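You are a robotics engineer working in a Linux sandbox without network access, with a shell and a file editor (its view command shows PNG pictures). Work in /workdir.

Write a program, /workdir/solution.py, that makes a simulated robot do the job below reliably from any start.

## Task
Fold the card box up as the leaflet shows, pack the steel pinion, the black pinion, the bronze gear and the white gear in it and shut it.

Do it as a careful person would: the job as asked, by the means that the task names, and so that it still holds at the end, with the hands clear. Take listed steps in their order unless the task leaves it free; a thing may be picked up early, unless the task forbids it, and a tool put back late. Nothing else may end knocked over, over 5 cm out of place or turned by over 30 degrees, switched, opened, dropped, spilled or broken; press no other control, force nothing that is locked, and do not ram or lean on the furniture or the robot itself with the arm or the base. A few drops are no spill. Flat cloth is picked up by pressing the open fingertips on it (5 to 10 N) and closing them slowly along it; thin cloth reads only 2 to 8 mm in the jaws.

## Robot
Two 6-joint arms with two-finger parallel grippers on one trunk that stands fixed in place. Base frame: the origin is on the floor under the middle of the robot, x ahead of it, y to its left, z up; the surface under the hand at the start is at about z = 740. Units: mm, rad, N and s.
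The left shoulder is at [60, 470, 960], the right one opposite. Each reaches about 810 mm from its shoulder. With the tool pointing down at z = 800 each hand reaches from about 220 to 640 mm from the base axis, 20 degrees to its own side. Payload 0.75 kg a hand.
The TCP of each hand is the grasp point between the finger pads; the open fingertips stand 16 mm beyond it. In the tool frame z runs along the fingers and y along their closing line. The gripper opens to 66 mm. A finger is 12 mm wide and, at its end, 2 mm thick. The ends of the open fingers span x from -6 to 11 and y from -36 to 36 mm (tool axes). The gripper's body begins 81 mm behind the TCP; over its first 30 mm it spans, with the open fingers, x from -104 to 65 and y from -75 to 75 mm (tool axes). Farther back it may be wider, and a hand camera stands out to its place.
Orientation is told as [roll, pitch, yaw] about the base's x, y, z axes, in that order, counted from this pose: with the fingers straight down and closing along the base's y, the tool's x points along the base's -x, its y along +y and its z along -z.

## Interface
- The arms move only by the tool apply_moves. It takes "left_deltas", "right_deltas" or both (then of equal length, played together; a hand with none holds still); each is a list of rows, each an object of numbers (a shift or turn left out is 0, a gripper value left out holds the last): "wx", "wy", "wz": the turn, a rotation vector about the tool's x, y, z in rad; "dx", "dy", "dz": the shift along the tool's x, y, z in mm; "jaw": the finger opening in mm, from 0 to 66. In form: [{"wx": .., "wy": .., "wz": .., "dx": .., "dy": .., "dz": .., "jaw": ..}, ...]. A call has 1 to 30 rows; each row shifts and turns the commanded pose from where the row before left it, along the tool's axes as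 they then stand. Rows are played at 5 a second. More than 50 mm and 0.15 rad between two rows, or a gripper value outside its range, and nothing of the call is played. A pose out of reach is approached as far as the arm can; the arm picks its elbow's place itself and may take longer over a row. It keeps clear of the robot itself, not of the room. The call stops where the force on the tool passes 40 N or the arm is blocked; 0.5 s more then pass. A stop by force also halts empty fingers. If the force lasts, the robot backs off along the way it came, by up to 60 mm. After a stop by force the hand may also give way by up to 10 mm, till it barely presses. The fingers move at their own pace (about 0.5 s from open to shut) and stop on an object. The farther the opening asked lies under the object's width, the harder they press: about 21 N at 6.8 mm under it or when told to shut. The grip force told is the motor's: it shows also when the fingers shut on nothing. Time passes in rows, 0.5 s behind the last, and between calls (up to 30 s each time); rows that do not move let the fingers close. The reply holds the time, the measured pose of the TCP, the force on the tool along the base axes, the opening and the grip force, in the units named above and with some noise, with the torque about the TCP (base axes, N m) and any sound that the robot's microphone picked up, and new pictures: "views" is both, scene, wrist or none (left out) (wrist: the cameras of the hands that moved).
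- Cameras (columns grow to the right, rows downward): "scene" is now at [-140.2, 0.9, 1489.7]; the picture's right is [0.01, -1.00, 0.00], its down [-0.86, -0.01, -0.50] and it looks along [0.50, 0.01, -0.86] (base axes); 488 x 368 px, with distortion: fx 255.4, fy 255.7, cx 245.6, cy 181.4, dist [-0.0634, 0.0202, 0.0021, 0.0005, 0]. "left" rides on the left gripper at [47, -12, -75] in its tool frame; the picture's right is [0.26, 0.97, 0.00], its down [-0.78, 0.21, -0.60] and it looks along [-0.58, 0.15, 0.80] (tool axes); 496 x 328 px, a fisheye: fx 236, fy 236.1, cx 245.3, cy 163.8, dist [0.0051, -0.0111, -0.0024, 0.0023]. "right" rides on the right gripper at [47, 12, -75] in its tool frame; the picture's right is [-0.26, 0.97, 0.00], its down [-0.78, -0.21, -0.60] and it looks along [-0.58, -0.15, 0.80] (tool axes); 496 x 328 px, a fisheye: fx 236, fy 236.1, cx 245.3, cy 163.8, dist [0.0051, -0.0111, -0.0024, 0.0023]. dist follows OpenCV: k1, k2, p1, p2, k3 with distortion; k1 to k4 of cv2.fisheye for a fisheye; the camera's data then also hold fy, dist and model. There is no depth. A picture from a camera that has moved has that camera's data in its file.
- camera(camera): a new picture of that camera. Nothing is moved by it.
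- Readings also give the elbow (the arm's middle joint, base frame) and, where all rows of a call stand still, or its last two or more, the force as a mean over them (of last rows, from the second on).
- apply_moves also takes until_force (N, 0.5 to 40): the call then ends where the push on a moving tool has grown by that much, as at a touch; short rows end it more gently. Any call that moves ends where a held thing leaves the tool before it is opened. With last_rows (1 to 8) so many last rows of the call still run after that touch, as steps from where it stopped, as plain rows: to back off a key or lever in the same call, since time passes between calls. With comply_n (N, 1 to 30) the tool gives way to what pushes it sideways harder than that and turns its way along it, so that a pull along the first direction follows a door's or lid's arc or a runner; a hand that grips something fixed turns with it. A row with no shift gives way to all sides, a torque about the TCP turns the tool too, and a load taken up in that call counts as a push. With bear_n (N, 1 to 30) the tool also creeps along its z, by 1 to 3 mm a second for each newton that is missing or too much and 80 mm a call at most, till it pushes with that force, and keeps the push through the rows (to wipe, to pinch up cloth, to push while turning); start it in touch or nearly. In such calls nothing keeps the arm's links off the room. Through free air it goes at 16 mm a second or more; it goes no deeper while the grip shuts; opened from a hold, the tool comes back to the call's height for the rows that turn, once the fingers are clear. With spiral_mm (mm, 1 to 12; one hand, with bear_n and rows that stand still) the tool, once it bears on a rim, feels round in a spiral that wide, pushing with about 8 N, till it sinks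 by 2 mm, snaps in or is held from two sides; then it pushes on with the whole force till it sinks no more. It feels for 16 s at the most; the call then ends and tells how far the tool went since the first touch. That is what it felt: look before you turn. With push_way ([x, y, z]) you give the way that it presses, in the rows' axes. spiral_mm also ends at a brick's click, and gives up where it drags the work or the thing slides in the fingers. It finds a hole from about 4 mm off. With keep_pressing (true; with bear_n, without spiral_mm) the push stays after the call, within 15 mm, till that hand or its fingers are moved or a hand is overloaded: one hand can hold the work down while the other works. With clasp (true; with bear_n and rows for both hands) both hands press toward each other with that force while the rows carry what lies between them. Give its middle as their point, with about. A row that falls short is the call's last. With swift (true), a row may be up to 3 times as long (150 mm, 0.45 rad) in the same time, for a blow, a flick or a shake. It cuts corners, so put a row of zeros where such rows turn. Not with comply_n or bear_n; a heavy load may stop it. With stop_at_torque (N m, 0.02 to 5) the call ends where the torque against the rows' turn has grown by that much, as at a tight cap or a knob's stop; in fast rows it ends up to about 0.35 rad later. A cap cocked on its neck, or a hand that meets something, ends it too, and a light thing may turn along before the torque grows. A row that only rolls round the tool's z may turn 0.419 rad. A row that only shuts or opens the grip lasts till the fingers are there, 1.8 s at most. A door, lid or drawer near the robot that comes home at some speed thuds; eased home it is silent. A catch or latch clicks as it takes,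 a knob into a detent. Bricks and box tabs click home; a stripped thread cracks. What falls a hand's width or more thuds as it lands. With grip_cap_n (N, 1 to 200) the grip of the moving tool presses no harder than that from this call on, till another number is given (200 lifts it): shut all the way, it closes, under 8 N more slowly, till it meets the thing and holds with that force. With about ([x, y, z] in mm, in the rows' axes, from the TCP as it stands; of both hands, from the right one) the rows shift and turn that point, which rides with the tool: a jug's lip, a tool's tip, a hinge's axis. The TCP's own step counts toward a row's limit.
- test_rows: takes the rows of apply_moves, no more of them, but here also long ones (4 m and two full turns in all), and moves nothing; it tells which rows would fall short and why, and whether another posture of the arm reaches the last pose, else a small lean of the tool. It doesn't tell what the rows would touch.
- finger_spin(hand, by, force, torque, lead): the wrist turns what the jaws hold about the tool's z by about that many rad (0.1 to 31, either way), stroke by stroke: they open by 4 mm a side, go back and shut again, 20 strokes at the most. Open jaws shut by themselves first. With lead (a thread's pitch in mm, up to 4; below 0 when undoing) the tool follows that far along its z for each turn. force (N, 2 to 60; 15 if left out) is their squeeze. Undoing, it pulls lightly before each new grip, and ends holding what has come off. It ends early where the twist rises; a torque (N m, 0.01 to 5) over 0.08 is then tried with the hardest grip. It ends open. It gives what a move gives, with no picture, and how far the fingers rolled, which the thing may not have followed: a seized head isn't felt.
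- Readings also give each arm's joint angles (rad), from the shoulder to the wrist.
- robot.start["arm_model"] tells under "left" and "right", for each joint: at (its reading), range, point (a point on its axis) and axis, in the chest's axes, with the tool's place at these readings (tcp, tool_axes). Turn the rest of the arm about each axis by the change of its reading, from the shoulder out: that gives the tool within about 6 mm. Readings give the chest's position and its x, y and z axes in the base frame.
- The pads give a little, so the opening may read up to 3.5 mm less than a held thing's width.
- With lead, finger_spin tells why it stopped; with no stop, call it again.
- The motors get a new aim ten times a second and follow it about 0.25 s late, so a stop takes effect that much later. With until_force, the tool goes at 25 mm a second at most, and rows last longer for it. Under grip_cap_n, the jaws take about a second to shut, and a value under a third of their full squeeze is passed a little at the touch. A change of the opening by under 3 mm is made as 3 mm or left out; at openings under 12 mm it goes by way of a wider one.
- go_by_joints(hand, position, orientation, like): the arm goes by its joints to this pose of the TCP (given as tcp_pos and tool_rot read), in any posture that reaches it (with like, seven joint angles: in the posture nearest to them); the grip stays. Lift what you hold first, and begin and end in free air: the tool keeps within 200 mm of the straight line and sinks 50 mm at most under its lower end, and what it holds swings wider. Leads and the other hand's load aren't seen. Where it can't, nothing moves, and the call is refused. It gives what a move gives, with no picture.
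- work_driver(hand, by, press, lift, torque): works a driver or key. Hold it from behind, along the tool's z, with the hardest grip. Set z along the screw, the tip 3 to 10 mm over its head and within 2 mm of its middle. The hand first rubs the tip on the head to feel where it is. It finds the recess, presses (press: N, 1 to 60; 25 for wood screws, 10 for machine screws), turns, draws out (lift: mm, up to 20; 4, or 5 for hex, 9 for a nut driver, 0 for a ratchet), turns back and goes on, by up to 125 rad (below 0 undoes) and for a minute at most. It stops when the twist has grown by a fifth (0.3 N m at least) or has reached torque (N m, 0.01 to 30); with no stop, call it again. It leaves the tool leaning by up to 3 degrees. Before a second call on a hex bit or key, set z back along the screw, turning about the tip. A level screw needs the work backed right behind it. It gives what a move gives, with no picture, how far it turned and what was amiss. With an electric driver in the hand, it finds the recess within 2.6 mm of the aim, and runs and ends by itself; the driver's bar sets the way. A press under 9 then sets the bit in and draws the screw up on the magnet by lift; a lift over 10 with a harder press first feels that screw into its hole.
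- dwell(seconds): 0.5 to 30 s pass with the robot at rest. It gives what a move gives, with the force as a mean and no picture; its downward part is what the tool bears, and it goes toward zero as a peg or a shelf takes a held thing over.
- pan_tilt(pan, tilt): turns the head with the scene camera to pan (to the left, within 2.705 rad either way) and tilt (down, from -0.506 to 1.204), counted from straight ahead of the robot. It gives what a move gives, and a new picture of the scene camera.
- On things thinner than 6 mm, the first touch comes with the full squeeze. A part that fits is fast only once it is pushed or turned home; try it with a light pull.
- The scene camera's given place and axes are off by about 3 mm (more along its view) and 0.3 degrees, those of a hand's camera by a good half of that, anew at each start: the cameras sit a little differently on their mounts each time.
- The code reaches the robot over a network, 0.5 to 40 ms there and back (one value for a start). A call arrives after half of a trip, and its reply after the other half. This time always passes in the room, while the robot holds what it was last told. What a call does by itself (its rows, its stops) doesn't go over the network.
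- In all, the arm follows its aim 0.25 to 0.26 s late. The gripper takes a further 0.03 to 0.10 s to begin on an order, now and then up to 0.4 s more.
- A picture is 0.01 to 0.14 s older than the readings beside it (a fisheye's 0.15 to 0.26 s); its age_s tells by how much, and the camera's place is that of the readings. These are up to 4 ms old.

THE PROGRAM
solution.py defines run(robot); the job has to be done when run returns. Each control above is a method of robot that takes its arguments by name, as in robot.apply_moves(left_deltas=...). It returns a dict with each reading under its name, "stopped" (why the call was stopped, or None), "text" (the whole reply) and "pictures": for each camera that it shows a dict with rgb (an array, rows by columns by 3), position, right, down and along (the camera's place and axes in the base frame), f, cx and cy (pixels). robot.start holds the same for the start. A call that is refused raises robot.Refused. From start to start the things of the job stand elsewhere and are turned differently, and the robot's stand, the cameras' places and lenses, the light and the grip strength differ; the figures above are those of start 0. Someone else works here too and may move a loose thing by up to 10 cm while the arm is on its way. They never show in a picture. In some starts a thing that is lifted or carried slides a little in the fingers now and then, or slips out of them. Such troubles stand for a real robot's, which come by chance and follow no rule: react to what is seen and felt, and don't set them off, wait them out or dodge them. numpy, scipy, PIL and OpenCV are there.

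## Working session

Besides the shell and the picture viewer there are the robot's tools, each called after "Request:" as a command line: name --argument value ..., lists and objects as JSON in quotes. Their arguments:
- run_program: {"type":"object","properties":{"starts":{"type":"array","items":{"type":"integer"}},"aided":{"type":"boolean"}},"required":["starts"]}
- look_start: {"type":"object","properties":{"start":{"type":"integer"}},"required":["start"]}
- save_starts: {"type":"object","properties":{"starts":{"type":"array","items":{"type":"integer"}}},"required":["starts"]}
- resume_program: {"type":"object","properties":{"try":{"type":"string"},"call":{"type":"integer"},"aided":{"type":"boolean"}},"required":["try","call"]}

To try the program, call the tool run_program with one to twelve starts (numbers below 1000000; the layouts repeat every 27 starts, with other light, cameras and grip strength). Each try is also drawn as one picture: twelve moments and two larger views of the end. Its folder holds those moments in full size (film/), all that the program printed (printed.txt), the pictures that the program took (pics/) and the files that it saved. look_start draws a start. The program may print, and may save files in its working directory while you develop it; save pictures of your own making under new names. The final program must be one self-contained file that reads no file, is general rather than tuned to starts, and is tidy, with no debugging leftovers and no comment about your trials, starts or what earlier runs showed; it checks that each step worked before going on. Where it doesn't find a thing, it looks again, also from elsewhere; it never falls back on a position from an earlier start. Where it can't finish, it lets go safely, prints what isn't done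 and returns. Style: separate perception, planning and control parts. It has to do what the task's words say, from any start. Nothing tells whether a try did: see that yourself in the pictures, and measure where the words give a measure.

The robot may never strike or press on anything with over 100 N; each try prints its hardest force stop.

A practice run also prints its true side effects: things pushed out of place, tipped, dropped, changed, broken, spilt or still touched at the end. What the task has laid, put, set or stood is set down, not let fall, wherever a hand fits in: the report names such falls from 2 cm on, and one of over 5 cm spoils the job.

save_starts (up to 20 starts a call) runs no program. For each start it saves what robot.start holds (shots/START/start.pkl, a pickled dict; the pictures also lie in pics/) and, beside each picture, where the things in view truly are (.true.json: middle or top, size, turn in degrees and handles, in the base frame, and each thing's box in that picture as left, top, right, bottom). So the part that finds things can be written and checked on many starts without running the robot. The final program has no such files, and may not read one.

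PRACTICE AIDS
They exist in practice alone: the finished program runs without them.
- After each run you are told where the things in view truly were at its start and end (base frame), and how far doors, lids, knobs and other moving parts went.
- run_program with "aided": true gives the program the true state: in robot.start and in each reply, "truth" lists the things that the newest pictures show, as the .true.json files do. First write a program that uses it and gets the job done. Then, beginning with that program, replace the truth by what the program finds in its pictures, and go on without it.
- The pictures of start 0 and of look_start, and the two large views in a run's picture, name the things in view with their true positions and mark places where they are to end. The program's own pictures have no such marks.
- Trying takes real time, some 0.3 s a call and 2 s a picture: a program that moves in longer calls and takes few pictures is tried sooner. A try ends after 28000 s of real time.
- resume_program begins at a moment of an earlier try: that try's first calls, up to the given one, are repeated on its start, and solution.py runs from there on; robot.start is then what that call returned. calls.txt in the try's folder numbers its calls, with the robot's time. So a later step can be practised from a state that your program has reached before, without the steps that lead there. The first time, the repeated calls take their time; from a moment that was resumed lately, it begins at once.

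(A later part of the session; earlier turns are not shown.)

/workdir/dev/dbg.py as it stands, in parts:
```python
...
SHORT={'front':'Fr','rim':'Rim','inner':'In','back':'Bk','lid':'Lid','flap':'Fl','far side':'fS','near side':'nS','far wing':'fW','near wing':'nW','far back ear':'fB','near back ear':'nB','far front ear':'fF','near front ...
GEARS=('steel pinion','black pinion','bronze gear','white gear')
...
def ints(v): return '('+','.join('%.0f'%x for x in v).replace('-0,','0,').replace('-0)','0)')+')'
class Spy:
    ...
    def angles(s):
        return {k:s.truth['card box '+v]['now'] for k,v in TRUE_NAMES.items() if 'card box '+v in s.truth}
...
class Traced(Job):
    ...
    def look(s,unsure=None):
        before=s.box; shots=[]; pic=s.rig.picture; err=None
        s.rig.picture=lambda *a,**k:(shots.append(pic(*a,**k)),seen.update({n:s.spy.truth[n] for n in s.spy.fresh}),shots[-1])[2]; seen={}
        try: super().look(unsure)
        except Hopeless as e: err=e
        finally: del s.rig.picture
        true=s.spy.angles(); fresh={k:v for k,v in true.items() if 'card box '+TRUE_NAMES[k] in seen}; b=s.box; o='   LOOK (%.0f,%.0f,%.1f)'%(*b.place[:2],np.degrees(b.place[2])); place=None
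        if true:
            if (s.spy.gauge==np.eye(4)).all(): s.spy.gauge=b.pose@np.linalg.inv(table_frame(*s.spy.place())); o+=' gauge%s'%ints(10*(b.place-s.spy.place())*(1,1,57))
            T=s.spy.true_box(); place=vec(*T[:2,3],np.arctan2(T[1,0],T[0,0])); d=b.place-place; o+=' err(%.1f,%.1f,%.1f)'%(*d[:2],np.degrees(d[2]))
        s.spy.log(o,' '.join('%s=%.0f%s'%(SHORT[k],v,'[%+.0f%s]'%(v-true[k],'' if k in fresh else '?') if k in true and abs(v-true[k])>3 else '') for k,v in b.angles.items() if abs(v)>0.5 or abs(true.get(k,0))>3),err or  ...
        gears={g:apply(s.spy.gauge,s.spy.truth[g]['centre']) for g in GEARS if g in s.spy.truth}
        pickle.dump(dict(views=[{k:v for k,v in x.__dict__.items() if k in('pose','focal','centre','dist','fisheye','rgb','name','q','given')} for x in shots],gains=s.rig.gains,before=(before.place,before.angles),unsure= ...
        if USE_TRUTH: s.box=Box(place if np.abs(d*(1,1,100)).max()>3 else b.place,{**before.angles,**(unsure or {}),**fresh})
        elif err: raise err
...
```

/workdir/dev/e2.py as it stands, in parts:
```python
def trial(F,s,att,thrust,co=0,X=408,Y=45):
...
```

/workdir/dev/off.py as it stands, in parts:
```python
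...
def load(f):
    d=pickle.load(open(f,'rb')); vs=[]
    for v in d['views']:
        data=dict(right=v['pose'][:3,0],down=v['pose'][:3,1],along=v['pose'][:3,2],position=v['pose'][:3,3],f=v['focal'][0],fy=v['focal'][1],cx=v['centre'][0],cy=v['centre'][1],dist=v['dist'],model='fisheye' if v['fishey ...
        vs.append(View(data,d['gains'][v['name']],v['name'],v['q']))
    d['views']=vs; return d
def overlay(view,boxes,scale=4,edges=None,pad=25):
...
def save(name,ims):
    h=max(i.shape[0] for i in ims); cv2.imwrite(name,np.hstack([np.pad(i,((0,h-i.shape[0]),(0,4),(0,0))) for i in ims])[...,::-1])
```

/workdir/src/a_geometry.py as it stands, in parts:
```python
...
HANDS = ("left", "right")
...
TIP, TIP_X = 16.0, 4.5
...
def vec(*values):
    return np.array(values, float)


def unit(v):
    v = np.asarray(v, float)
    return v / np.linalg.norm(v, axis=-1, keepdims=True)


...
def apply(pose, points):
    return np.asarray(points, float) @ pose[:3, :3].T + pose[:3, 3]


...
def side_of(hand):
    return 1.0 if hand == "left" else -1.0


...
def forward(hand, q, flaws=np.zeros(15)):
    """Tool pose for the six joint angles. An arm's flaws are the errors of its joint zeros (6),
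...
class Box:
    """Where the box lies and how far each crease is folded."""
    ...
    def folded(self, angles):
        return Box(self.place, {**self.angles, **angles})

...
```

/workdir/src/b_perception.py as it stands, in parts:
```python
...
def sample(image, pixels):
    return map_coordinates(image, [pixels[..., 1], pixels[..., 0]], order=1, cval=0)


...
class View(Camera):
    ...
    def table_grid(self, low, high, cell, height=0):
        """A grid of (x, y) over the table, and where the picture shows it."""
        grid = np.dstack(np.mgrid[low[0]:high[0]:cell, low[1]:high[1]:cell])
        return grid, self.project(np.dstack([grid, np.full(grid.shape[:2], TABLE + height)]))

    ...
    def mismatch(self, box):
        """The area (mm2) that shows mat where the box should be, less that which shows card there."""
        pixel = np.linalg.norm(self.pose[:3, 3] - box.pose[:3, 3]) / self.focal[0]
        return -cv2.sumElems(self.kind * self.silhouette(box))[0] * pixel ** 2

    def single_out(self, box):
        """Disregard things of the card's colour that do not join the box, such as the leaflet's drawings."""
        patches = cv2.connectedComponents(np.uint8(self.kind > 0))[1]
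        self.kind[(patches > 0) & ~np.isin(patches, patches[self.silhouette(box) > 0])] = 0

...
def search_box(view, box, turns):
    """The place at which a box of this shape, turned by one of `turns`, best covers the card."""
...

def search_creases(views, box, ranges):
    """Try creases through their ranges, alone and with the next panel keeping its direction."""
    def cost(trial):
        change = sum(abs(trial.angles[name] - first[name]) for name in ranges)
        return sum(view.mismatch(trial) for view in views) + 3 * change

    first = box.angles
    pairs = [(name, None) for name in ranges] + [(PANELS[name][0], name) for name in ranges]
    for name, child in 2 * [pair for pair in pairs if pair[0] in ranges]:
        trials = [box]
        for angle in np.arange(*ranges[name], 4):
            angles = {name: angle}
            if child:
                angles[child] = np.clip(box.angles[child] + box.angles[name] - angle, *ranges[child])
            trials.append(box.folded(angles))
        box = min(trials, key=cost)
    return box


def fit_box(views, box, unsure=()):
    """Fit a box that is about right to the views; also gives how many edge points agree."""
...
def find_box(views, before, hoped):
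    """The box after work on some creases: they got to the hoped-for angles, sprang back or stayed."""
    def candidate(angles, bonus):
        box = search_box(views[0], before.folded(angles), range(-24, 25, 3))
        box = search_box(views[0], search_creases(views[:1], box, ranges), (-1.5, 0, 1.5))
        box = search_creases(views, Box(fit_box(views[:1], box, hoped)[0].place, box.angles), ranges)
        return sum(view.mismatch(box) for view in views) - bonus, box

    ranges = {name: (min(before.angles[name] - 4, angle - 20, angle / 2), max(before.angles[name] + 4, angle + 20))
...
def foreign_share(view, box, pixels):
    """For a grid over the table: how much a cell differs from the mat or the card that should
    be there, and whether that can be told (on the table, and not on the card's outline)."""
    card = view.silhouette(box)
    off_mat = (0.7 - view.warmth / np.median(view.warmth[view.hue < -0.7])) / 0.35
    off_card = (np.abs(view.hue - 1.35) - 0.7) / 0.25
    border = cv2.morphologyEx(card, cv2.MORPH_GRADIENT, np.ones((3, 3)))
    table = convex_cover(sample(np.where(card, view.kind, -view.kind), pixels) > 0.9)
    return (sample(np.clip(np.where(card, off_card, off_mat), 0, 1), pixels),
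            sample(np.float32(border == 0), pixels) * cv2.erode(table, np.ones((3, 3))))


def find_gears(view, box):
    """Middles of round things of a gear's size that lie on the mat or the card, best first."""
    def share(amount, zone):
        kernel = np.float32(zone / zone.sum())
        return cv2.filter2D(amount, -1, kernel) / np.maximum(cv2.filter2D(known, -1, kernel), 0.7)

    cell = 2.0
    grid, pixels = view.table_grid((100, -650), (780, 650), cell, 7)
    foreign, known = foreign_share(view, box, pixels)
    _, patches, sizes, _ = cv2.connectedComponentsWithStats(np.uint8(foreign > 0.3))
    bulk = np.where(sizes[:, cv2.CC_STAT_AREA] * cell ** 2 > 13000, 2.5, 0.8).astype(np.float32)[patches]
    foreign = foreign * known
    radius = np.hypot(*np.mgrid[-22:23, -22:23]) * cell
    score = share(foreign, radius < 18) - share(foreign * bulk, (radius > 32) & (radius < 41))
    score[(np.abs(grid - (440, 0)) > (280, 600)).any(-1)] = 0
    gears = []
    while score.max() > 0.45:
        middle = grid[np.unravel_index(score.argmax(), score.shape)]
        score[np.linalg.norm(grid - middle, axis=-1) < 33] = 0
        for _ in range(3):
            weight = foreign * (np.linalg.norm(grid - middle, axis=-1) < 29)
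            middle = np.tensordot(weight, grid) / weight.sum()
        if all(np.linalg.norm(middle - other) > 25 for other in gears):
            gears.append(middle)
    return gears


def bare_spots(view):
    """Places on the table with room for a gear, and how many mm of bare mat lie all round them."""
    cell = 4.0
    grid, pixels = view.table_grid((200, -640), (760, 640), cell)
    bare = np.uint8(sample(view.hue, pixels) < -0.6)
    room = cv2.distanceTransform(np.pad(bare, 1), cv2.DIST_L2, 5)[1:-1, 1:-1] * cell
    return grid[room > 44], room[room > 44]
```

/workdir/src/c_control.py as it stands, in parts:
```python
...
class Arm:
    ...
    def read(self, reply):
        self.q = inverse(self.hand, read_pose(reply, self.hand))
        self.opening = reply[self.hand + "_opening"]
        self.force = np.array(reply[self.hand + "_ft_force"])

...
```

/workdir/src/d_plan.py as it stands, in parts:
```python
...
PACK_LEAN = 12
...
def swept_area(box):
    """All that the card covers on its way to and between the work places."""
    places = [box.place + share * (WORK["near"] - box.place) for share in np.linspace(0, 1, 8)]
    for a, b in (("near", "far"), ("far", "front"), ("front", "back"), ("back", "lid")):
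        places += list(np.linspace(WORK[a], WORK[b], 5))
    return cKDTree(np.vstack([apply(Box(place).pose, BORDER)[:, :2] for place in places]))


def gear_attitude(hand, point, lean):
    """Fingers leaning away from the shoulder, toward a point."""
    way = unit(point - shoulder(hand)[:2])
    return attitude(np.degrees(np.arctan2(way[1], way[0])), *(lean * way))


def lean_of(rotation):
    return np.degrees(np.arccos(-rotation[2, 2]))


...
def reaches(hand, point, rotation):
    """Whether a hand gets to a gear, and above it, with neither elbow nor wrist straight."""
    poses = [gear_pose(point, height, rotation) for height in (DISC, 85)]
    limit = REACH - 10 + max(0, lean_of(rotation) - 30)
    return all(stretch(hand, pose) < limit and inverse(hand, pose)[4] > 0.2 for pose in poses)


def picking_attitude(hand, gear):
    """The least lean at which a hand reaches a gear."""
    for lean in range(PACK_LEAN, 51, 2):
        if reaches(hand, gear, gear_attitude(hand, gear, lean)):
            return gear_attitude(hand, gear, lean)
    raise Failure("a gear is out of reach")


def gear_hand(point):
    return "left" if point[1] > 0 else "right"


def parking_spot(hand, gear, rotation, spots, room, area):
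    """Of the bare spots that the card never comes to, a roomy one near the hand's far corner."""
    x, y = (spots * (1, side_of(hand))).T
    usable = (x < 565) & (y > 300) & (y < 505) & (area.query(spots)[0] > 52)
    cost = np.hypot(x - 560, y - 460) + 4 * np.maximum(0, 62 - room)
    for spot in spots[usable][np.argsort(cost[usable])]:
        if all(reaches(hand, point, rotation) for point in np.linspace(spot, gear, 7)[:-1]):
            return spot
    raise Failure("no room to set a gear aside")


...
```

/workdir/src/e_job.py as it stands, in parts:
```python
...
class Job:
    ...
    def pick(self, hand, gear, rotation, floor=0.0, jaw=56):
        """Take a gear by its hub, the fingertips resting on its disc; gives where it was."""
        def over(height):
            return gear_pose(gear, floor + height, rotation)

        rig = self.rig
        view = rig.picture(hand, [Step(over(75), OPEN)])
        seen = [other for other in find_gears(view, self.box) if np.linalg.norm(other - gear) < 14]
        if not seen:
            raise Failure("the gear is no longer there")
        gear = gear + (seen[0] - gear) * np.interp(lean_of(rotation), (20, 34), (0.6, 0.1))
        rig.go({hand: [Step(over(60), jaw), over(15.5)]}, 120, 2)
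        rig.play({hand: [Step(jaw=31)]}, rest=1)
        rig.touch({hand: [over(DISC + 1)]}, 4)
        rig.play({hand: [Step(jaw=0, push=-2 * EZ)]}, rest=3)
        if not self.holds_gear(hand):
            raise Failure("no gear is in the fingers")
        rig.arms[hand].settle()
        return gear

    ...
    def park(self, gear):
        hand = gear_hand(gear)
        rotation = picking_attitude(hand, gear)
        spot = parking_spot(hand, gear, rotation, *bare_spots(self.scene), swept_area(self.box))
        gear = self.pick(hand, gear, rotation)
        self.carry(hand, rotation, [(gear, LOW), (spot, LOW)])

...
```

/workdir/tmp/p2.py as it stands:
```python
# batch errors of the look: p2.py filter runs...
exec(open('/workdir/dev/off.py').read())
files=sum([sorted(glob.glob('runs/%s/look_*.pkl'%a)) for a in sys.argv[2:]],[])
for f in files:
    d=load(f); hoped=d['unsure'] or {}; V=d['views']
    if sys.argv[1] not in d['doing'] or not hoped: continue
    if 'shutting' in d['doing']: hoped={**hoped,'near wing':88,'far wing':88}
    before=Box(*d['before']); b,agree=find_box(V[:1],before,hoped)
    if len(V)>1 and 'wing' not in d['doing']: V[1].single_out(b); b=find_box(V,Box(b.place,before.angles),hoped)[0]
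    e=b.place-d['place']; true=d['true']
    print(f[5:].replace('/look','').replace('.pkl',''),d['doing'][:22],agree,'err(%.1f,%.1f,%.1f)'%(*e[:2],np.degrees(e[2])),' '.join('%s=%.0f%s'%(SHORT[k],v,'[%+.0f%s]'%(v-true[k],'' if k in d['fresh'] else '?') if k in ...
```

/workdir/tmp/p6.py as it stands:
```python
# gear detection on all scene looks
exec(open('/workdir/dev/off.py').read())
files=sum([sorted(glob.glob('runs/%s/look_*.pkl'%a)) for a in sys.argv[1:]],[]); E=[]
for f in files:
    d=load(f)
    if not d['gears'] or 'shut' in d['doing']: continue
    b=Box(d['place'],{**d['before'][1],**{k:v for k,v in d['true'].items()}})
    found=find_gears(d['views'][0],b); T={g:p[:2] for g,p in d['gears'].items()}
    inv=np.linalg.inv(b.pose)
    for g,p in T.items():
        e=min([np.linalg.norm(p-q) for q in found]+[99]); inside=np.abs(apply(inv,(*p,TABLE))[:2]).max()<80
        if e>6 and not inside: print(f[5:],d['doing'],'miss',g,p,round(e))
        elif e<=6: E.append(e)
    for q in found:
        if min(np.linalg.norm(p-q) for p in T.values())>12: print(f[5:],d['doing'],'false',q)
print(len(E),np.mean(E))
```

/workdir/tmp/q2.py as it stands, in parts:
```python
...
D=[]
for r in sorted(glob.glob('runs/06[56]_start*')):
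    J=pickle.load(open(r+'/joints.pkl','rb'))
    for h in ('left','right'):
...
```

```bash
cd /workdir && sed -i 's/view.table_grid((100, -650), (780, 650), cell, 7)/view.table_grid((100, -660), (900, 660), cell, 7)/; s/cell \*\* 2 > 13000/cell ** 2 > 9000/; s/score\[(np.abs(grid - (440, 0)) > (280, 600)).any(-1)\] = 0/score[(np.abs(grid - (425, 0)) > (260, 600)).any(-1)] = 0/' src/b_perception.py && cat > tmp/q3.py <<'E'
exec(open('/workdir/dev/off.py').read())
import re
R=[]
for r in sorted(glob.glob('runs/06[56]_start*')):
    J=pickle.load(open(r+'/joints.pkl','rb')); S=sorted(glob.glob(r+'/state_*.pkl')); N=[int(s[-7:-4]) for s in S]
    picks=[j for j in J if j['where'].startswith('pick')]; lines=sorted({j['where'].split('<')[0] for j in picks})
    for a,b in zip(picks,picks[1:]):
        if a['where'].startswith(lines[0]) and b['where'].startswith(lines[1]):
            st=pickle.load(open(S[max(i for i,n in enumerate(N) if n<a['n'])],'rb')); h=a['hand']; fl=st['arms'][h]['flaws']
            def pt(j):
                T=forward(h,j['goal'],fl); return (apply(T,(TIP_X,0,TIP))+min(1,lean_of(T[:3,:3])/20)*TIP_X*T[:3,0])[:2],T
            (p0,T),(p1,_)=pt(a),pt(b); lean=lean_of(T[:3,:3]); w=np.interp(lean,(20,34),(.6,.1)); ph=p0+(p1-p0)/w
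            G={g:apply(st['gauge'],st['truth'][g]['centre'])[:2] for g in GEARS}; g=min(G,key=lambda g:np.linalg.norm(G[g]-p0))
            fw=unit(T[:2,2]); A=np.array([fw,(-fw[1],fw[0])])*np.array([[1],[side_of(h)]])
            R.append((GEARS.index(g),lean,side_of(h),*(A@(p0-G[g])),*(A@(ph-G[g])),*(A@(p1-G[g])),abs(p0[1])>380))
R=np.array(R); R=R[np.abs(R[:,3:5]).max(1)<25]
for name,m in [('lean<=20',R[:,1]<=20.5),('20-28',(R[:,1]>20.5)&(R[:,1]<=28)),('>28',R[:,1]>28)]+[(GEARS[g]+' parked %d'%s,(R[:,0]==g)&(R[:,9]>0)&(R[:,2]==s)) for g in range(4) for s in (1,-1)]:
    if m.sum(): print(name,m.sum(),'mean',R[m,3:9].mean(0),'sd',R[m,3:9].std(0),'max',np.abs(R[m,3:9]).max(0))
E
python3 tmp/q3.py; python3 tmp/p6.py '066*' '065*' > tmp/p6.txt; cat tmp/p6.txt | awk '{$1=substr($1,1,index($1,"/")); print}' | sed -E 's/ (folding|raising|locking|packing|setting|finding)[a-z ]* (miss|false)/ \2/; s/\.[0-9]*//g' | grep -v "\] [0-9]$" | sort | uniq -c | cut -c1-120 | head -50
```

```text
lean<=20 161 mean [ 0.2 -0.1  0.1  0.2  0.1  0.1] sd [2.3 1.8 2.4 1.3 2.2 1.3] max [5.8 5.9 6.5 3.8 6.2 3.5]
20-28 16 mean [0.4 0.1 0.9 0.6 0.6 0.3] sd [1.6 1.2 1.5 1.2 1.4 1.1] max [4.4 3.  4.5 3.6 4.4 3.3]
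>28 12 mean [0.5 0.3 2.8 1.  0.9 0.4] sd [1.1 0.9 1.6 1.5 1.1 0.9] max [2.8 1.8 5.3 3.7 3.3 2. ]
steel pinion parked 1 19 mean [1.8 0.3 2.3 0.7 2.1 0.5] sd [2.1 2.1 2.  1.6 1.9 1.7] max [5.8 3.7 6.5 3.5 6.2 3.5]
steel pinion parked -1 2 mean [-1.3  1.5 -0.9  1.  -1.   1.2] sd [2.1 1.5 2.8 1.1 2.5 1.3] max [3.4 3.  3.6 2.1 3.5 2.4]
black pinion parked 1 21 mean [ 1.5 -0.   1.5 -0.2  1.5 -0.1] sd [2.3 2.5 1.7 1.2 1.8 1.6] max [5.3 5.9 5.6 3.2 5.5 3.5]
black pinion parked -1 1 mean [-2.8  1.  -4.1 -0.6 -3.6  0. ] sd [0. 0. 0. 0. 0. 0.] max [2.8 1.  4.1 0.6 3.6 0. ]
bronze gear parked 1 9 mean [ 0.4 -0.2  0.7 -0.3  0.6 -0.3] sd [2.2 1.9 2.  1.2 2.1 1.5] max [4.6 3.3 4.3 2.4 4.4 2.8]
bronze gear parked -1 14 mean [-1.8  0.1 -2.3  0.2 -2.1  0.1] sd [1.9 1.6 1.8 1.2 1.6 1.2] max [5.2 3.1 5.1 2.2 5.2 2.6]
white gear parked -1 24 mean [-1.2 -0.8 -2.1  0.3 -1.8 -0.1] sd [1.9 1.8 2.1 1.4 1.9 1.4] max [5.7 4.1 6.2 3.8 6.  2.9]
      1  2
      2 065_start115/ false [514 475]
     11 065_start115/ miss black pinion [502 477] 11
      5 065_start115/ miss black pinion [502 477] 12
      6 065_start144/ miss black pinion [557 485] 10
      7 065_start172/ miss black pinion [563 487] 10
      3 065_start201/ miss black pinion [560 489] 10
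      9 065_start286/ miss black pinion [498 476] 10
      5 065_start286/ miss black pinion [498 476] 11
      1 065_start286/ miss black pinion [498 476] 12
      1 065_start29/ false [501 483]
      2 065_start29/ false [503 483]
      4 065_start29/ false [503 484]
      2 065_start29/ false [530 461]
      5 065_start29/ false [530 462]
      2 065_start29/ false [531 463]
      1 065_start29/ miss black pinion [500 496 ] 11
     15 065_start29/ miss black pinion [500 496 ] 12
      2 065_start29/ miss black pinion [500 496 ] 13
      2 065_start314/ false [ 529 -486 ]
     15 065_start314/ false [ 529 -486]
      5 066_start115/ false [ 520 -485]
      9 066_start115/ false [ 521 -485]
      2 066_start115/ false [ 524 -485]
      2 066_start18/ false [222 120]
      1 066_start18/ false [222 121 ]
      1 066_start18/ false [222 121]
      2 066_start19/ false [ 532 -467]
     13 066_start19/ false [ 533 -467]
      1 066_start19/ false [ 534 -468]
     19 066_start21/ miss black pinion [556 488] 11
      1 066_start25/ false [ 521 -475]
      3 066_start25/ false [ 524 -475]
      5 066_start25/ false [ 530 -477]
      3 066_start26/ false [ 522 -483 ]
      2 066_start26/ false [ 522 -483]
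      1 066_start26/ false [ 525 -482]
      1 066_start26/ false [ 525 -483 ]
      3 066_start26/ false [ 525 -483]
      1 066_start26/ false [ 526 -483]
      1 066_start26/ false [ 528 -483]
      2 066_start26/ false [ 529 -483]
      1 066_start286/ false [519 483]
      5 066_start286/ false [520 482]
      2 066_start286/ false [520 483 ]
      8 066_start286/ false [520 483]
      2 066_start286/ false [521 482]
```

```bash
cd /workdir && python3 - <<'E'
def sub(f,a,b):
    s=open(f).read(); assert s.count(a)==1,(f,a,s.count(a)); open(f,'w').write(s.replace(a,b))
sub('src/b_perception.py','''np.linalg.norm(grid - middle, axis=-1) < 33] = 0''','''np.linalg.norm(grid - middle, axis=-1) < 30] = 0''')
sub('src/b_perception.py','''np.linalg.norm(middle - other) > 25 for other in gears''','''np.linalg.norm(middle - other) > 37 for other in gears''')
sub('src/e_job.py','np.linalg.norm(other - gear) < 14]','np.linalg.norm(other - gear) < 18]')
E
python3 tmp/p6.py '066*' '065*' > tmp/p6.txt; cat tmp/p6.txt | awk '{$1=substr($1,1,index($1,"/")); print}' | sed -E 's/ (folding|raising|locking|packing|setting|finding)[a-z ]* (miss|false)/ \2/; s/\.[0-9]*//g' | grep -v "\] [0-9]$" | sort | uniq -c | cut -c1-120 | head -50; grep "false \[22\|false \[21\|false \[20" tmp/p6.txt
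```

```text
      1  2
      2 065_start115/ false [514 475]
     11 065_start115/ miss black pinion [502 477] 11
      5 065_start115/ miss black pinion [502 477] 12
     19 065_start144/ miss black pinion [557 485] 44
      7 065_start172/ miss black pinion [563 487] 10
      1 065_start172/ miss black pinion [563 487] 46
      6 065_start201/ miss black pinion [560 489] 40
     13 065_start201/ miss black pinion [560 489] 41
      9 065_start286/ miss black pinion [498 476] 10
      5 065_start286/ miss black pinion [498 476] 11
      1 065_start286/ miss black pinion [498 476] 12
      1 065_start29/ false [501 483]
      2 065_start29/ false [503 483]
      4 065_start29/ false [503 484]
      1 065_start29/ miss black pinion [500 496 ] 11
     15 065_start29/ miss black pinion [500 496 ] 12
      2 065_start29/ miss black pinion [500 496 ] 13
      2 066_start18/ false [222 120]
      1 066_start18/ false [222 121 ]
      1 066_start18/ false [222 121]
     16 066_start21/ miss black pinion [556 488] 45
      3 066_start21/ miss black pinion [556 488] 46
066_start18/look_071.pkl setting the gears aside false [222.2 120.6]
066_start18/look_088.pkl setting the gears aside false [222.1 121. ]
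066_start18/look_102.pkl setting the gears aside false [222.2 121.3]
066_start18/look_117.pkl setting the gears aside false [222.2 120.9]
```

```bash
cd /workdir && cat > tmp/p7.py <<'E'
exec(open('/workdir/dev/off.py').read())
ims=[]
for f in sys.argv[1:]:
    d=load(f); v=d['views'][0]; b=Box(d['place'],{**d['before'][1],**d['true']})
    grid,pixels=v.table_grid((100,-660),(900,660),2.0,7); fo,kn=foreign_share(v,b,pixels)
    rgb=np.dstack([sample(v.rgb[...,c].astype(np.float32),pixels) for c in range(3)]).astype(np.uint8)
    m=np.dstack([fo*255,fo*kn*255,kn*90]).astype(np.uint8)
    for g in find_gears(v,b): cv2.circle(rgb,(int((g[1]+660)/2),int((g[0]-100)/2)),14,(255,0,0),1)
    ims.append(np.vstack([rgb[::-1,::-1],m[::-1,::-1]]))
save('tmp/a.png',ims)
E
python3 tmp/p7.py runs/066_start18/look_071.pkl runs/066_start8/look_553.pkl
```

```text
(no output)
```

View /workdir/tmp/a.png

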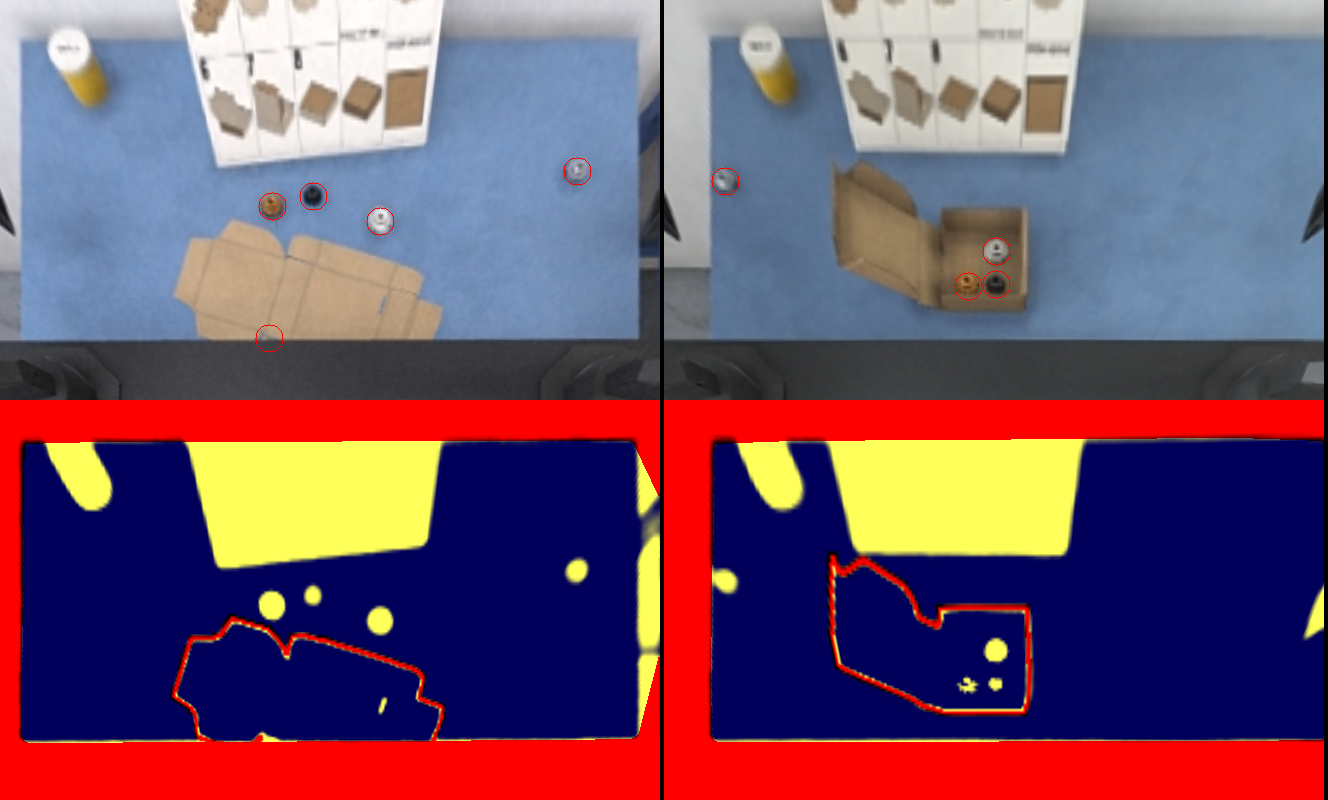

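```bash
cd /workdir && python3 - <<'E'
def sub(f,a,b):
    s=open(f).read(); assert s.count(a)==1,(f,a,s.count(a)); open(f,'w').write(s.replace(a,b))
sub('src/b_perception.py','cv2.erode(table, np.ones((3, 3))))','cv2.erode(table, np.ones((7, 7))))')
sub('src/b_perception.py','''def bare_spots(view):''','''def bare_spots(view, box):''')
sub('src/b_perception.py','''    bare = np.uint8(sample(view.hue, pixels) < -0.6)
''','''    bare = np.uint8((sample(view.hue, pixels) < -0.6) & (foreign_share(view, box, pixels)[0] < 0.3))
''')
sub('src/e_job.py','*bare_spots(self.scene)','*bare_spots(self.scene, self.box)')
E
python3 tmp/p6.py '066*' '065*' '063*' > tmp/p6.txt; cat tmp/p6.txt | awk '{$1=substr($1,1,index($1,"/")); print}' | sed -E 's/ (folding|raising|locking|packing|setting|finding|rolling|pressing)[a-z ]* (miss|false)/ \2/; s/\.[0-9]*//g' | grep -v "\] [0-9]$\|miss black" | sort | uniq -c | cut -c1-120 | head -50
cat > tmp/p8.py <<'E'
# parking plan for every layout, gears moved in a synthetic way
exec(open('/workdir/dev/off.py').read())
for r in sorted(glob.glob('runs/06[56]_start*'))+sorted(glob.glob('runs/063_start*')):
    d=load(sorted(glob.glob(r+'/look_*.pkl'))[0]); v=d['views'][0]; b=Box(d['place']); area=swept_area(b)
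    spots,room=bare_spots(v,b); o=[]
    for g in sorted([g for g in find_gears(v,b) if area.query(g)[0]<44 or abs(g[1])<300],key=lambda g:-abs(g[1])):
        h=gear_hand(g)
        try:
            R=picking_attitude(h,g); s=parking_spot(h,g,R,spots[room>44],room[room>44],area); o.append('%s/%.0f'%(ints(s),lean_of(R))+('' if reaches(h,s,gear_attitude(h,vec(360,14),PACK_LEAN)) else '!'))
            room=np.minimum(room,np.linalg.norm(spots-s,axis=1)-21)
        except Failure as e: o.append(str(e))
    print(r[5:],*o)
E
python3 tmp/p8.py
```

```text
      1  2
      2 065_start115/ false [514 475]
      1 065_start29/ false [501 483]
      2 065_start29/ false [503 483]
      4 065_start29/ false [503 484]
065_start0 (560,460)/12 (480,484)/12 (560,-460)/22 (536,380)/28
065_start115 (560,-460)/12 (560,460)/12 (480,484)/14 (492,-412)/16
065_start144 (560,460)/12 (560,-460)/12 (480,484)/18 (492,-412)/22
065_start172 (560,460)/12 (496,504)/12 (560,-460)/18 no room to set a gear aside
065_start201 (560,460)/12 (560,-456)/12 (480,436)/12 (532,372)/26
065_start229 (560,460)/12 (560,-460)/12 (536,380)/36 (480,-436)/32
065_start258 (560,-460)/12 (560,460)/14 (492,-412)/30 (480,484)/34
065_start286 (560,460)/12 (536,380)/12 (560,-452)/22 (480,484)/30
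065_start29 (560,460)/12 (480,484)/12 (560,-460)/12 (552,376)/22
065_start314 (560,460)/12 (560,-460)/12 (480,436)/12 (492,-412)/18
065_start58 (560,-460)/12 (560,460)/12 (512,-392)/24 (536,380)/34
065_start87 (560,460)/12 (480,484)/12 (560,-460)/16 (536,380)/30
066_start11 (560,460)/12 (480,484)/12 (560,-460)/14 (536,380)/24
066_start115 (560,-460)/12 (560,460)/12 (480,484)/14 (492,-412)/16
066_start18 (560,-460)/12 (560,460)/12 (512,-392)/12 (480,484)/20
066_start19 (560,460)/12 (560,-460)/12 (480,484)/22 (492,-412)/34
066_start21 (560,-460)/12 (560,460)/12 (536,380)/22 (492,-412)/20
066_start22 (560,-460)/12 (560,460)/12 (480,484)/16 (492,-412)/20
066_start229 (560,460)/12 (560,-460)/12 (536,380)/36 (480,-484)/32
066_start23 (560,460)/12 (480,484)/16 (560,-460)/20 (396,464)/26
066_start25 (560,460)/12 (560,-460)/12 (480,436)/18 (512,-392)/22
066_start26 (560,-460)/12 (492,-412)/12 (560,460)/12 (484,-496)/24
066_start286 (560,460)/12 (536,380)/12 (564,-456)/22 (480,484)/30
066_start8 (560,-460)/12 (492,-412)/12 (560,460)/26 (484,-496)/20
063_start1 (560,460)/12 (480,484)/12 (560,-460)/12 (536,380)/22
063_start11 (560,460)/12 (480,484)/12 (560,-460)/14 (536,380)/24
063_start14 (560,-460)/12 (560,460)/16 (492,-412)/26 (536,380)/26
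063_start20 (560,460)/12 (560,-460)/12 (480,484)/12 (492,-412)/22
063_start24 (560,-460)/12 (512,-392)/14 (560,460)/20 (480,-484)/36
063_start3 (560,460)/12 (560,-460)/12 (536,380)/12 (480,484)/26
063_start5 (560,-460)/12 (560,460)/12 (492,-412)/24 (536,380)/38
063_start8 (560,-460)/12 (492,-412)/12 (560,460)/26 (484,-496)/20
```

```bash
cd /workdir && cat > tmp/p9.py <<'E'
exec(open('/workdir/dev/off.py').read())
d=load(sorted(glob.glob('runs/065_start172/look_*.pkl'))[0]); v=d['views'][0]; b=Box(d['place']); area=swept_area(b); print(b.place)
spots,room=bare_spots(v,b)
for g in find_gears(v,b):
    for h in HANDS:
        try: print(g,h,lean_of(picking_attitude(h,g)))
        except Failure as e: print(g,h,e)
x,y=spots.T; u=(x<565)&(y>300)&(y<505)&(area.query(spots)[0]>52)
for xx in range(560,300,-20): print(xx,[(int(y[u&(x==xx)].min()),int(y[u&(x==xx)].max()))] if (u&(x==xx)).any() else '')
for lean in (12,20,26,30,36,42):
    R=gear_attitude('left',vec(590,60),lean); print(lean,[xx for xx in range(300,640,20) if reaches('left',vec(xx,480),R)])
E
python3 tmp/p9.py
```

```text
[330.7 144.   -0.2]
[534.8 209.5] left 11.999999999999988
[534.8 209.5] right a gear is out of reach
[ 568.1 -118.7] left a gear is out of reach
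[ 568.1 -118.7] right 18.000000000000007
[574.4  59.6] left 28.000000000000007
[574.4  59.6] right 48.0
[523.6 338.8] left 11.999999999999988
[523.6 338.8] right a gear is out of reach
560 [(404, 504)]
540 [(416, 504)]
520 [(432, 504)]
500 [(484, 504)]
480 [(504, 504)]
460 
440 
420 
400 
380 
360 
340 
320 
12 [300, 320, 340, 360, 380, 400, 420, 440, 460, 480, 500, 520, 540, 560, 580, 600, 620]
20 [300, 320, 340, 360, 380, 400, 420, 440, 460, 480, 500, 520, 540, 560, 580, 600, 620]
26 [300, 320, 340, 360, 380, 400, 420, 440, 460, 480, 500, 520, 540, 560, 580, 600, 620]
30 [300, 320, 340, 360, 380, 400, 420, 440, 460, 480, 500, 520, 540, 560, 580, 600, 620]
36 [300, 320, 340, 360, 380, 400, 420, 440, 460, 480, 500, 520, 540, 560, 580, 600, 620]
42 [300, 320, 340, 360, 380, 400, 420, 440, 460, 480, 500, 520, 540, 560, 580, 600, 620]
```

```bash
cd /workdir && sed -i 's/return grid\[room > 44\], room\[room > 44\]/return grid[room > 36], room[room > 36]/' src/b_perception.py && sed -i 's/usable = (x < 565) & (y > 300) & (y < 505)/usable = (x < 582) \& (y > 300) \& (y < 522)/' src/d_plan.py && sed -i 's/room>44/room>36/g' tmp/p8.py && python3 tmp/p8.py | awk '{print}' | head -24; python3 tmp/p2.py wing '066*' 065_start172 2>&1 | head -3; sed -i "s/    if 'shutting' in d\['doing'\]: hoped=.*/    if 'wing' in d['doing']: hoped={**hoped,'flap':-15,'back':d['before'][1]['back'],'lid':d['before'][1]['lid']}/" tmp/p2.py; python3 tmp/p2.py wing '066*' 065_start172 2>&1 | cut -c1-140
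```

```text
065_start0 (560,460)/12 (492,508)/12 (560,-460)/22 (536,380)/28
065_start115 (560,-460)/12 (560,460)/12 (492,508)/14 (512,-392)/16
065_start144 (560,460)/12 (560,-460)/12 (492,508)/18 (492,-412)/22
065_start172 (560,460)/12 (496,512)/12 (560,-460)/18 (580,392)/28
065_start201 (560,460)/12 (560,-456)/12 (492,508)/12 (524,384)/26
065_start229 (560,460)/12 (560,-460)/12 (492,508)/36 (492,-508)/32
065_start258 (560,-460)/12 (560,460)/14 (512,-392)/30 (492,508)/34
065_start286 (560,460)/12 (492,508)/12 (560,-452)/22 (536,380)/30
065_start29 (560,460)/12 (492,508)/12 (560,-460)/12 (552,376)/22
065_start314 (560,460)/12 (560,-460)/12 (492,508)/12 (492,-508)/18
065_start58 (560,-460)/12 (560,460)/12 (492,-508)/24 (480,436)/34
065_start87 (560,460)/12 (492,508)/12 (560,-460)/16 (536,380)/30
066_start11 (560,460)/12 (492,508)/12 (560,-460)/14 (536,380)/24
066_start115 (560,-460)/12 (560,460)/12 (492,508)/14 (492,-508)/16
066_start18 (560,-460)/12 (560,460)/12 (492,-508)/12 (492,508)/20
066_start19 (560,460)/12 (560,-460)/12 (492,508)/22 (512,-392)/34
066_start21 (560,-460)/12 (560,460)/12 (492,508)/22 (492,-508)/20
066_start22 (560,-460)/12 (560,460)/12 (492,508)/16 (512,-392)/20
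066_start229 (560,460)/12 (560,-460)/12 (492,508)/36 (492,-508)/32
066_start23 (560,460)/12 (492,508)/16 (560,-460)/20 (580,396)/26
066_start25 (560,460)/12 (560,-460)/12 (492,508)/18 (512,-392)/22
066_start26 (560,-460)/12 (492,-412)/12 (560,460)/12 (492,-508)/24
066_start286 (560,460)/12 (492,508)/12 (564,-456)/22 (536,380)/30
066_start8 (560,-460)/12 (492,-508)/12 (560,460)/26 (512,-392)/20
066_start11_436 folding the near wing 295 err(1.3,-0.5,-0.6) Fl=-17[-3] nW=85
066_start11_456 folding the far wing 302 err(1.1,-0.9,-0.7) Fl=-21[-6] fW=88[+3]
066_start115_442 folding the near wing 340 err(1.1,-1.0,-1.0) Fl=-14 nW=85
066_start11_436 folding the near wing 303 err(1.2,-0.3,-0.4) Bk=41 Lid=6 Fl=-16 nW=85
066_start11_456 folding the far wing 304 err(1.1,-1.0,-0.7) Bk=39 Lid=6 Fl=-20[-4] fW=88[+3]
066_start115_442 folding the near wing 341 err(1.0,-0.8,-0.9) Bk=42 Lid=4 Fl=-17 nW=85
066_start115_461 folding the far wing 333 err(0.9,-0.7,-0.6) Bk=41 Lid=5 Fl=-15 fW=87
066_start18_453 folding the near wing 327 err(0.4,0.3,0.2) Bk=39 Lid=5[+3] Fl=-17[-17] nW=85
066_start18_473 folding the far wing 320 err(0.0,0.1,-0.1) Bk=41 Lid=2 Fl=-21[-8] fW=91[+5]
066_start19_442 folding the near wing 337 err(-0.4,-0.2,0.4) Bk=40 Lid=6 Fl=-17[-2] nW=85
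066_start19_462 folding the far wing 327 err(-0.3,-0.8,0.3) Bk=41 Lid=5 Fl=-18 fW=88[+3]
066_start21_437 folding the near wing 332 err(1.1,0.8,-0.6) Bk=37 Lid=0[+2] Fl=-22[-6] nW=84[-2]
066_start21_460 folding the near wing 337 err(0.9,-0.8,-0.5) Bk=38[-2] Lid=-1 Fl=-16 nW=85[-3]
066_start21_480 folding the far wing 339 err(1.1,-0.5,-0.1) Bk=38[-2] Lid=-0[+2] Fl=-17 fW=87
066_start22_456 folding the near wing 343 err(1.0,-1.1,-1.0) Bk=38[-3] Lid=6[+4] Fl=-9[-10] nW=85
066_start22_478 folding the far wing 335 err(1.1,-1.1,-0.6) Bk=41 Lid=3 Fl=-14 fW=88[+3]
066_start229_440 folding the near wing 341 err(-0.7,-1.4,-0.2) Bk=40 Lid=6 Fl=-16 nW=85
066_start229_459 folding the far wing 323 err(-0.2,-0.9,0.2) Bk=39 Lid=5 Fl=-15 fW=87
066_start23_427 folding the near wing 327 err(-0.8,0.5,-0.5) Bk=41 Lid=6 Fl=-15 nW=85[-2]
066_start23_446 folding the far wing 322 err(-0.5,0.8,-0.2) Bk=38 Lid=7 Fl=-20[-4] fW=87
066_start25_442 folding the near wing 324 err(0.3,-0.3,-0.6) Bk=41 Lid=7 Fl=-15 nW=85
066_start25_462 folding the far wing 322 err(0.5,-0.2,0.3) Bk=39 Lid=7 Fl=-21[-4] fW=89[+3]
066_start26_421 folding the near wing 317 err(0.3,-1.0,-0.7) Bk=40 Lid=8[+2] Fl=-2 nW=85
066_start26_441 folding the far wing 328 err(1.0,-1.0,-0.3) Bk=36[-2] Lid=9[+3] Fl=-21[-8] fW=88[+3]
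066_start286_453 folding the near wing 322 err(0.5,-1.5,0.2) Bk=40 Lid=6[+2] Fl=-5[-6] nW=85
066_start286_473 folding the far wing 334 err(0.2,-1.0,-0.1) Bk=39 Lid=5 Fl=-17 fW=88[+3]
066_start8_453 folding the near wing 343 err(1.5,-0.3,-0.8) Bk=40 Lid=6 Fl=-15 nW=85
066_start8_473 folding the far wing 338 err(0.8,-0.6,-0.9) Bk=40 Lid=6 Fl=-16 fW=88
065_start172_443 folding the near wing 326 err(0.0,0.1,-0.0) Bk=38 Lid=-1 Fl=-15 nW=64[-21]
065_start172_462 folding the far wing 321 err(0.5,0.6,-0.4) Bk=39 Lid=-1 Fl=-18[-3] fW=88[+2]
```

```bash
cd /workdir && cat > tmp/p10.py <<'E'
exec(open('/workdir/dev/off.py').read())
ims=[]
for f in sys.argv[1:]:
    d=load(f); v=d['views'][0]; before=Box(*d['before']); hoped={**d['unsure'],'flap':-15,'near wing':89,'back':before.angles['back'],'lid':before.angles['lid']}
    b,_=find_box([v],before,hoped); t=Box(d['place'],{**before.angles,**d['true']})
    print({k:round(b.angles[k]) for k in hoped},{k:round(t.angles[k]) for k in hoped})
    for base in (b,t): print([(a,int(v.mismatch(base.folded({'near wing':a}))-v.mismatch(b))) for a in range(0,120,10)])
    ims.append(overlay(v,[b,t],5))
save('tmp/a.png',ims)
E
python3 tmp/p10.py runs/065_start172/look_443.pkl runs/066_start11/look_436.pkl
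```

```text
{'near wing': 58, 'flap': -15, 'back': 38, 'lid': -1} {'near wing': 86, 'flap': -13, 'back': 39, 'lid': -2}
[(0, 5414), (10, 4818), (20, 4088), (30, 3139), (40, 1873), (50, 705), (60, 0), (70, 0), (80, 0), (90, 0), (100, 0), (110, 0)]
[(0, 5390), (10, 4721), (20, 3918), (30, 2871), (40, 1825), (50, 657), (60, -36), (70, -36), (80, -36), (90, -36), (100, -36), (110, -36)]
{'near wing': 89, 'flap': -16, 'back': 41, 'lid': 6} {'near wing': 86, 'flap': -14, 'back': 41, 'lid': 5}
[(0, 5017), (10, 4490), (20, 3520), (30, 2562), (40, 1449), (50, 167), (60, 0), (70, 0), (80, 0), (90, 0), (100, 0), (110, 0)]
[(0, 5565), (10, 4955), (20, 3974), (30, 3113), (40, 1881), (50, 865), (60, 171), (70, 171), (80, 171), (90, 171), (100, 171), (110, 171)]
```

View /workdir/tmp/a.png

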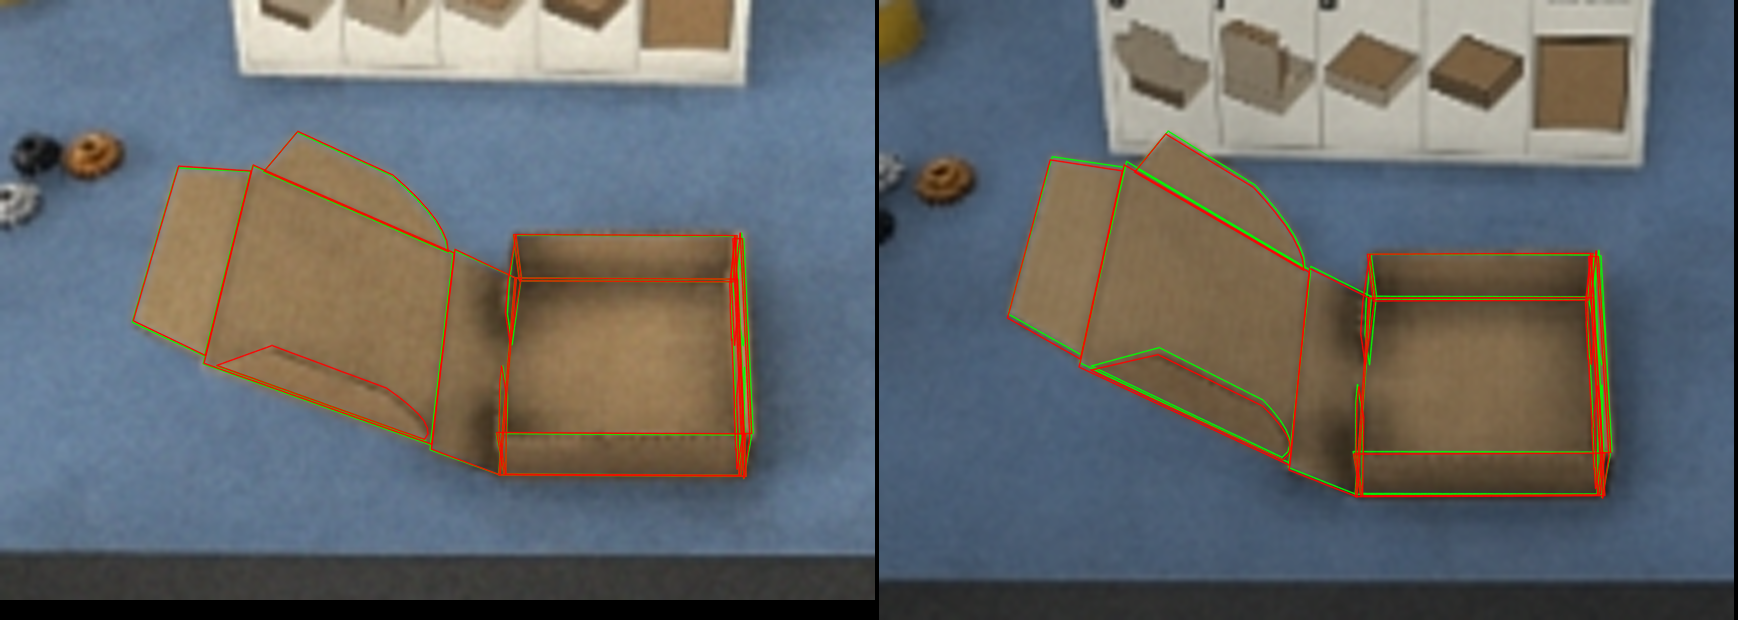

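```bash
cd /workdir && python3 - <<'E'
def sub(f,a,b):
    s=open(f).read(); assert s.count(a)==1,(f,a,s.count(a)); open(f,'w').write(s.replace(a,b))
f='src/b_perception.py'
sub(f,'''def search_creases(views, box, ranges):
    """Try creases through their ranges, alone and with the next panel keeping its direction."""
    def cost(trial):
        change = sum(abs(trial.angles[name] - first[name]) for name in ranges)
        return sum(view.mismatch(trial) for view in views) + 3 * change

    first = box.angles
''','''def search_creases(views, box, ranges, likely):
    """Try creases through their ranges, alone and with the next panel keeping its direction.
    Where the outline tells nothing, they get their likely angles."""
    def cost(trial):
        change = sum(abs(trial.angles[name] - likely[name]) for name in ranges)
        return sum(view.mismatch(trial) for view in views) + 3 * change

''')
sub(f,'''        for angle in np.arange(*ranges[name], 4):''','''        for angle in (*np.arange(*ranges[name], 4), likely[name]):''')
sub(f,'''        box = search_box(views[0], before.folded(angles), range(-24, 25, 3))
        box = search_box(views[0], search_creases(views[:1], box, ranges), (-1.5, 0, 1.5))
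        box = search_creases(views, Box(fit_box(views[:1], box, hoped)[0].place, box.angles), ranges)
''','''        box = search_box(views[0], before.folded(angles), range(-24, 25, 3))
        likely = box.angles
        box = search_box(views[0], search_creases(views[:1], box, ranges, likely), (-1.5, 0, 1.5))
        box = search_creases(views, Box(fit_box(views[:1], box, hoped)[0].place, box.angles), ranges, likely)
''')
E
cat > tmp/p2.py <<'E'
# batch errors of the look: p2.py filter runs...   prints only errors over 5 degrees or 2.5 mm
exec(open('/workdir/dev/off.py').read())
files=sum([sorted(glob.glob('runs/%s/look_*.pkl'%a)) for a in sys.argv[2:]],[]); n=0
for f in files:
    d=load(f); hoped=d['unsure'] or {}; V=d['views']
    if sys.argv[1] not in d['doing'] or not hoped or not d['true']: continue
    if 'shutting' in d['doing']: hoped={**hoped,'near wing':88,'far wing':88}
    if 'wing' in d['doing']: hoped={**hoped,'flap':-15,'back':d['before'][1]['back'],'lid':d['before'][1]['lid']}
    before=Box(*d['before']); b,agree=find_box(V[:1],before,hoped); n+=1
    if len(V)>1 and 'wing' not in d['doing']: V[1].single_out(b); b=find_box(V,Box(b.place,before.angles),hoped)[0]
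    e=b.place-d['place']; true=d['true']
    if np.abs(e[:2]).max()>2.5 or any(abs(b.angles[k]-true[k])>(10 if k in('flap','rim','inner') or ('ear' in k and 'side' in d['doing']) else 5) for k in hoped if k in true and k in d['fresh']):
        print(f[5:].replace('/look','').replace('.pkl',''),d['doing'][:22],agree,'err(%.1f,%.1f,%.1f)'%(*e[:2],np.degrees(e[2])),' '.join('%s=%.0f%s'%(SHORT[k],v,'[%+.0f%s]'%(v-true[k],'' if k in d['fresh'] else '?') if k in true and abs(v-true[k])>2 else '') for k,v in b.angles.items() if k in hoped),flush=True)
print(n,'looks')
E
export OMP_NUM_THREADS=1; (python3 tmp/p2.py "" '066*' > tmp/a.txt 2>&1 &  python3 tmp/p2.py "" '065*' 063_start8 > tmp/b.txt 2>&1; wait); cut -c1-170 tmp/a.txt tmp/b.txt
```

```text
066_start115_374 raising the front wall 335 err(0.8,0.5,-0.5) Fr=49 Rim=12[+11?] In=8[-11]
066_start18_453 folding the near wing 327 err(0.4,0.3,0.2) Bk=39 Lid=5[+3] Fl=-17[-17] nW=85
066_start18_473 folding the far wing 320 err(0.0,0.1,-0.1) Bk=41 Lid=2 Fl=-21[-8] fW=91[+5]
066_start22_618 shutting the lid 326 err(0.0,-1.2,-0.6) Bk=45 Lid=20 Fl=87[-4] fW=87 nW=88[+7]
066_start22_650 shutting the lid 321 err(-0.0,-0.3,-0.3) Bk=48 Lid=22 Fl=88[-3] fW=87 nW=57[-22]
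066_start22_693 shutting the lid 322 err(-0.5,-0.2,-0.6) Bk=48 Lid=20 Fl=87[-5] fW=47[-39?] nW=57[-21]
066_start229_595 shutting the lid 336 err(-0.3,-0.4,-0.1) Bk=45 Lid=18 Fl=91 fW=86 nW=88[+6]
066_start229_632 shutting the lid 331 err(-0.5,-0.6,0.4) Bk=45 Lid=20 Fl=90 fW=86 nW=88[+8]
066_start229_665 shutting the lid 322 err(-0.9,-0.8,0.4) Bk=47 Lid=21 Fl=94[+3] fW=89[+3] nW=58[-20]
066_start25_376 raising the front wall 317 err(0.5,0.2,0.5) Fr=47[-3?] Rim=17[+16?] In=7[-10]
066_start26_350 raising the front wall 316 err(1.2,-0.1,-0.5) Fr=47[-3?] Rim=16[+15?] In=8[-11]
136 looks
065_start115_433 folding the near wing 323 err(-84.6,214.2,-21.5) Bk=41 Lid=6 Fl=-3[-3] nW=85
065_start229_466 folding the near wing 330 err(-85.8,218.4,-20.1) Bk=41 Lid=5[-3] Fl=-2 nW=85
065_start258_353 raising the front wall 322 err(0.4,-0.2,-0.6) Fr=47[-3?] Rim=18[+16?] In=7[-13]
065_start286_448 folding the near wing 329 err(-96.1,211.4,-23.6) Bk=40[-2] Lid=6 Fl=-9[-7] nW=85
065_start29_383 raising the front wall 326 err(-0.0,0.7,-0.1) Fr=49 Rim=14[+13?] In=7[-12]
143 looks
```

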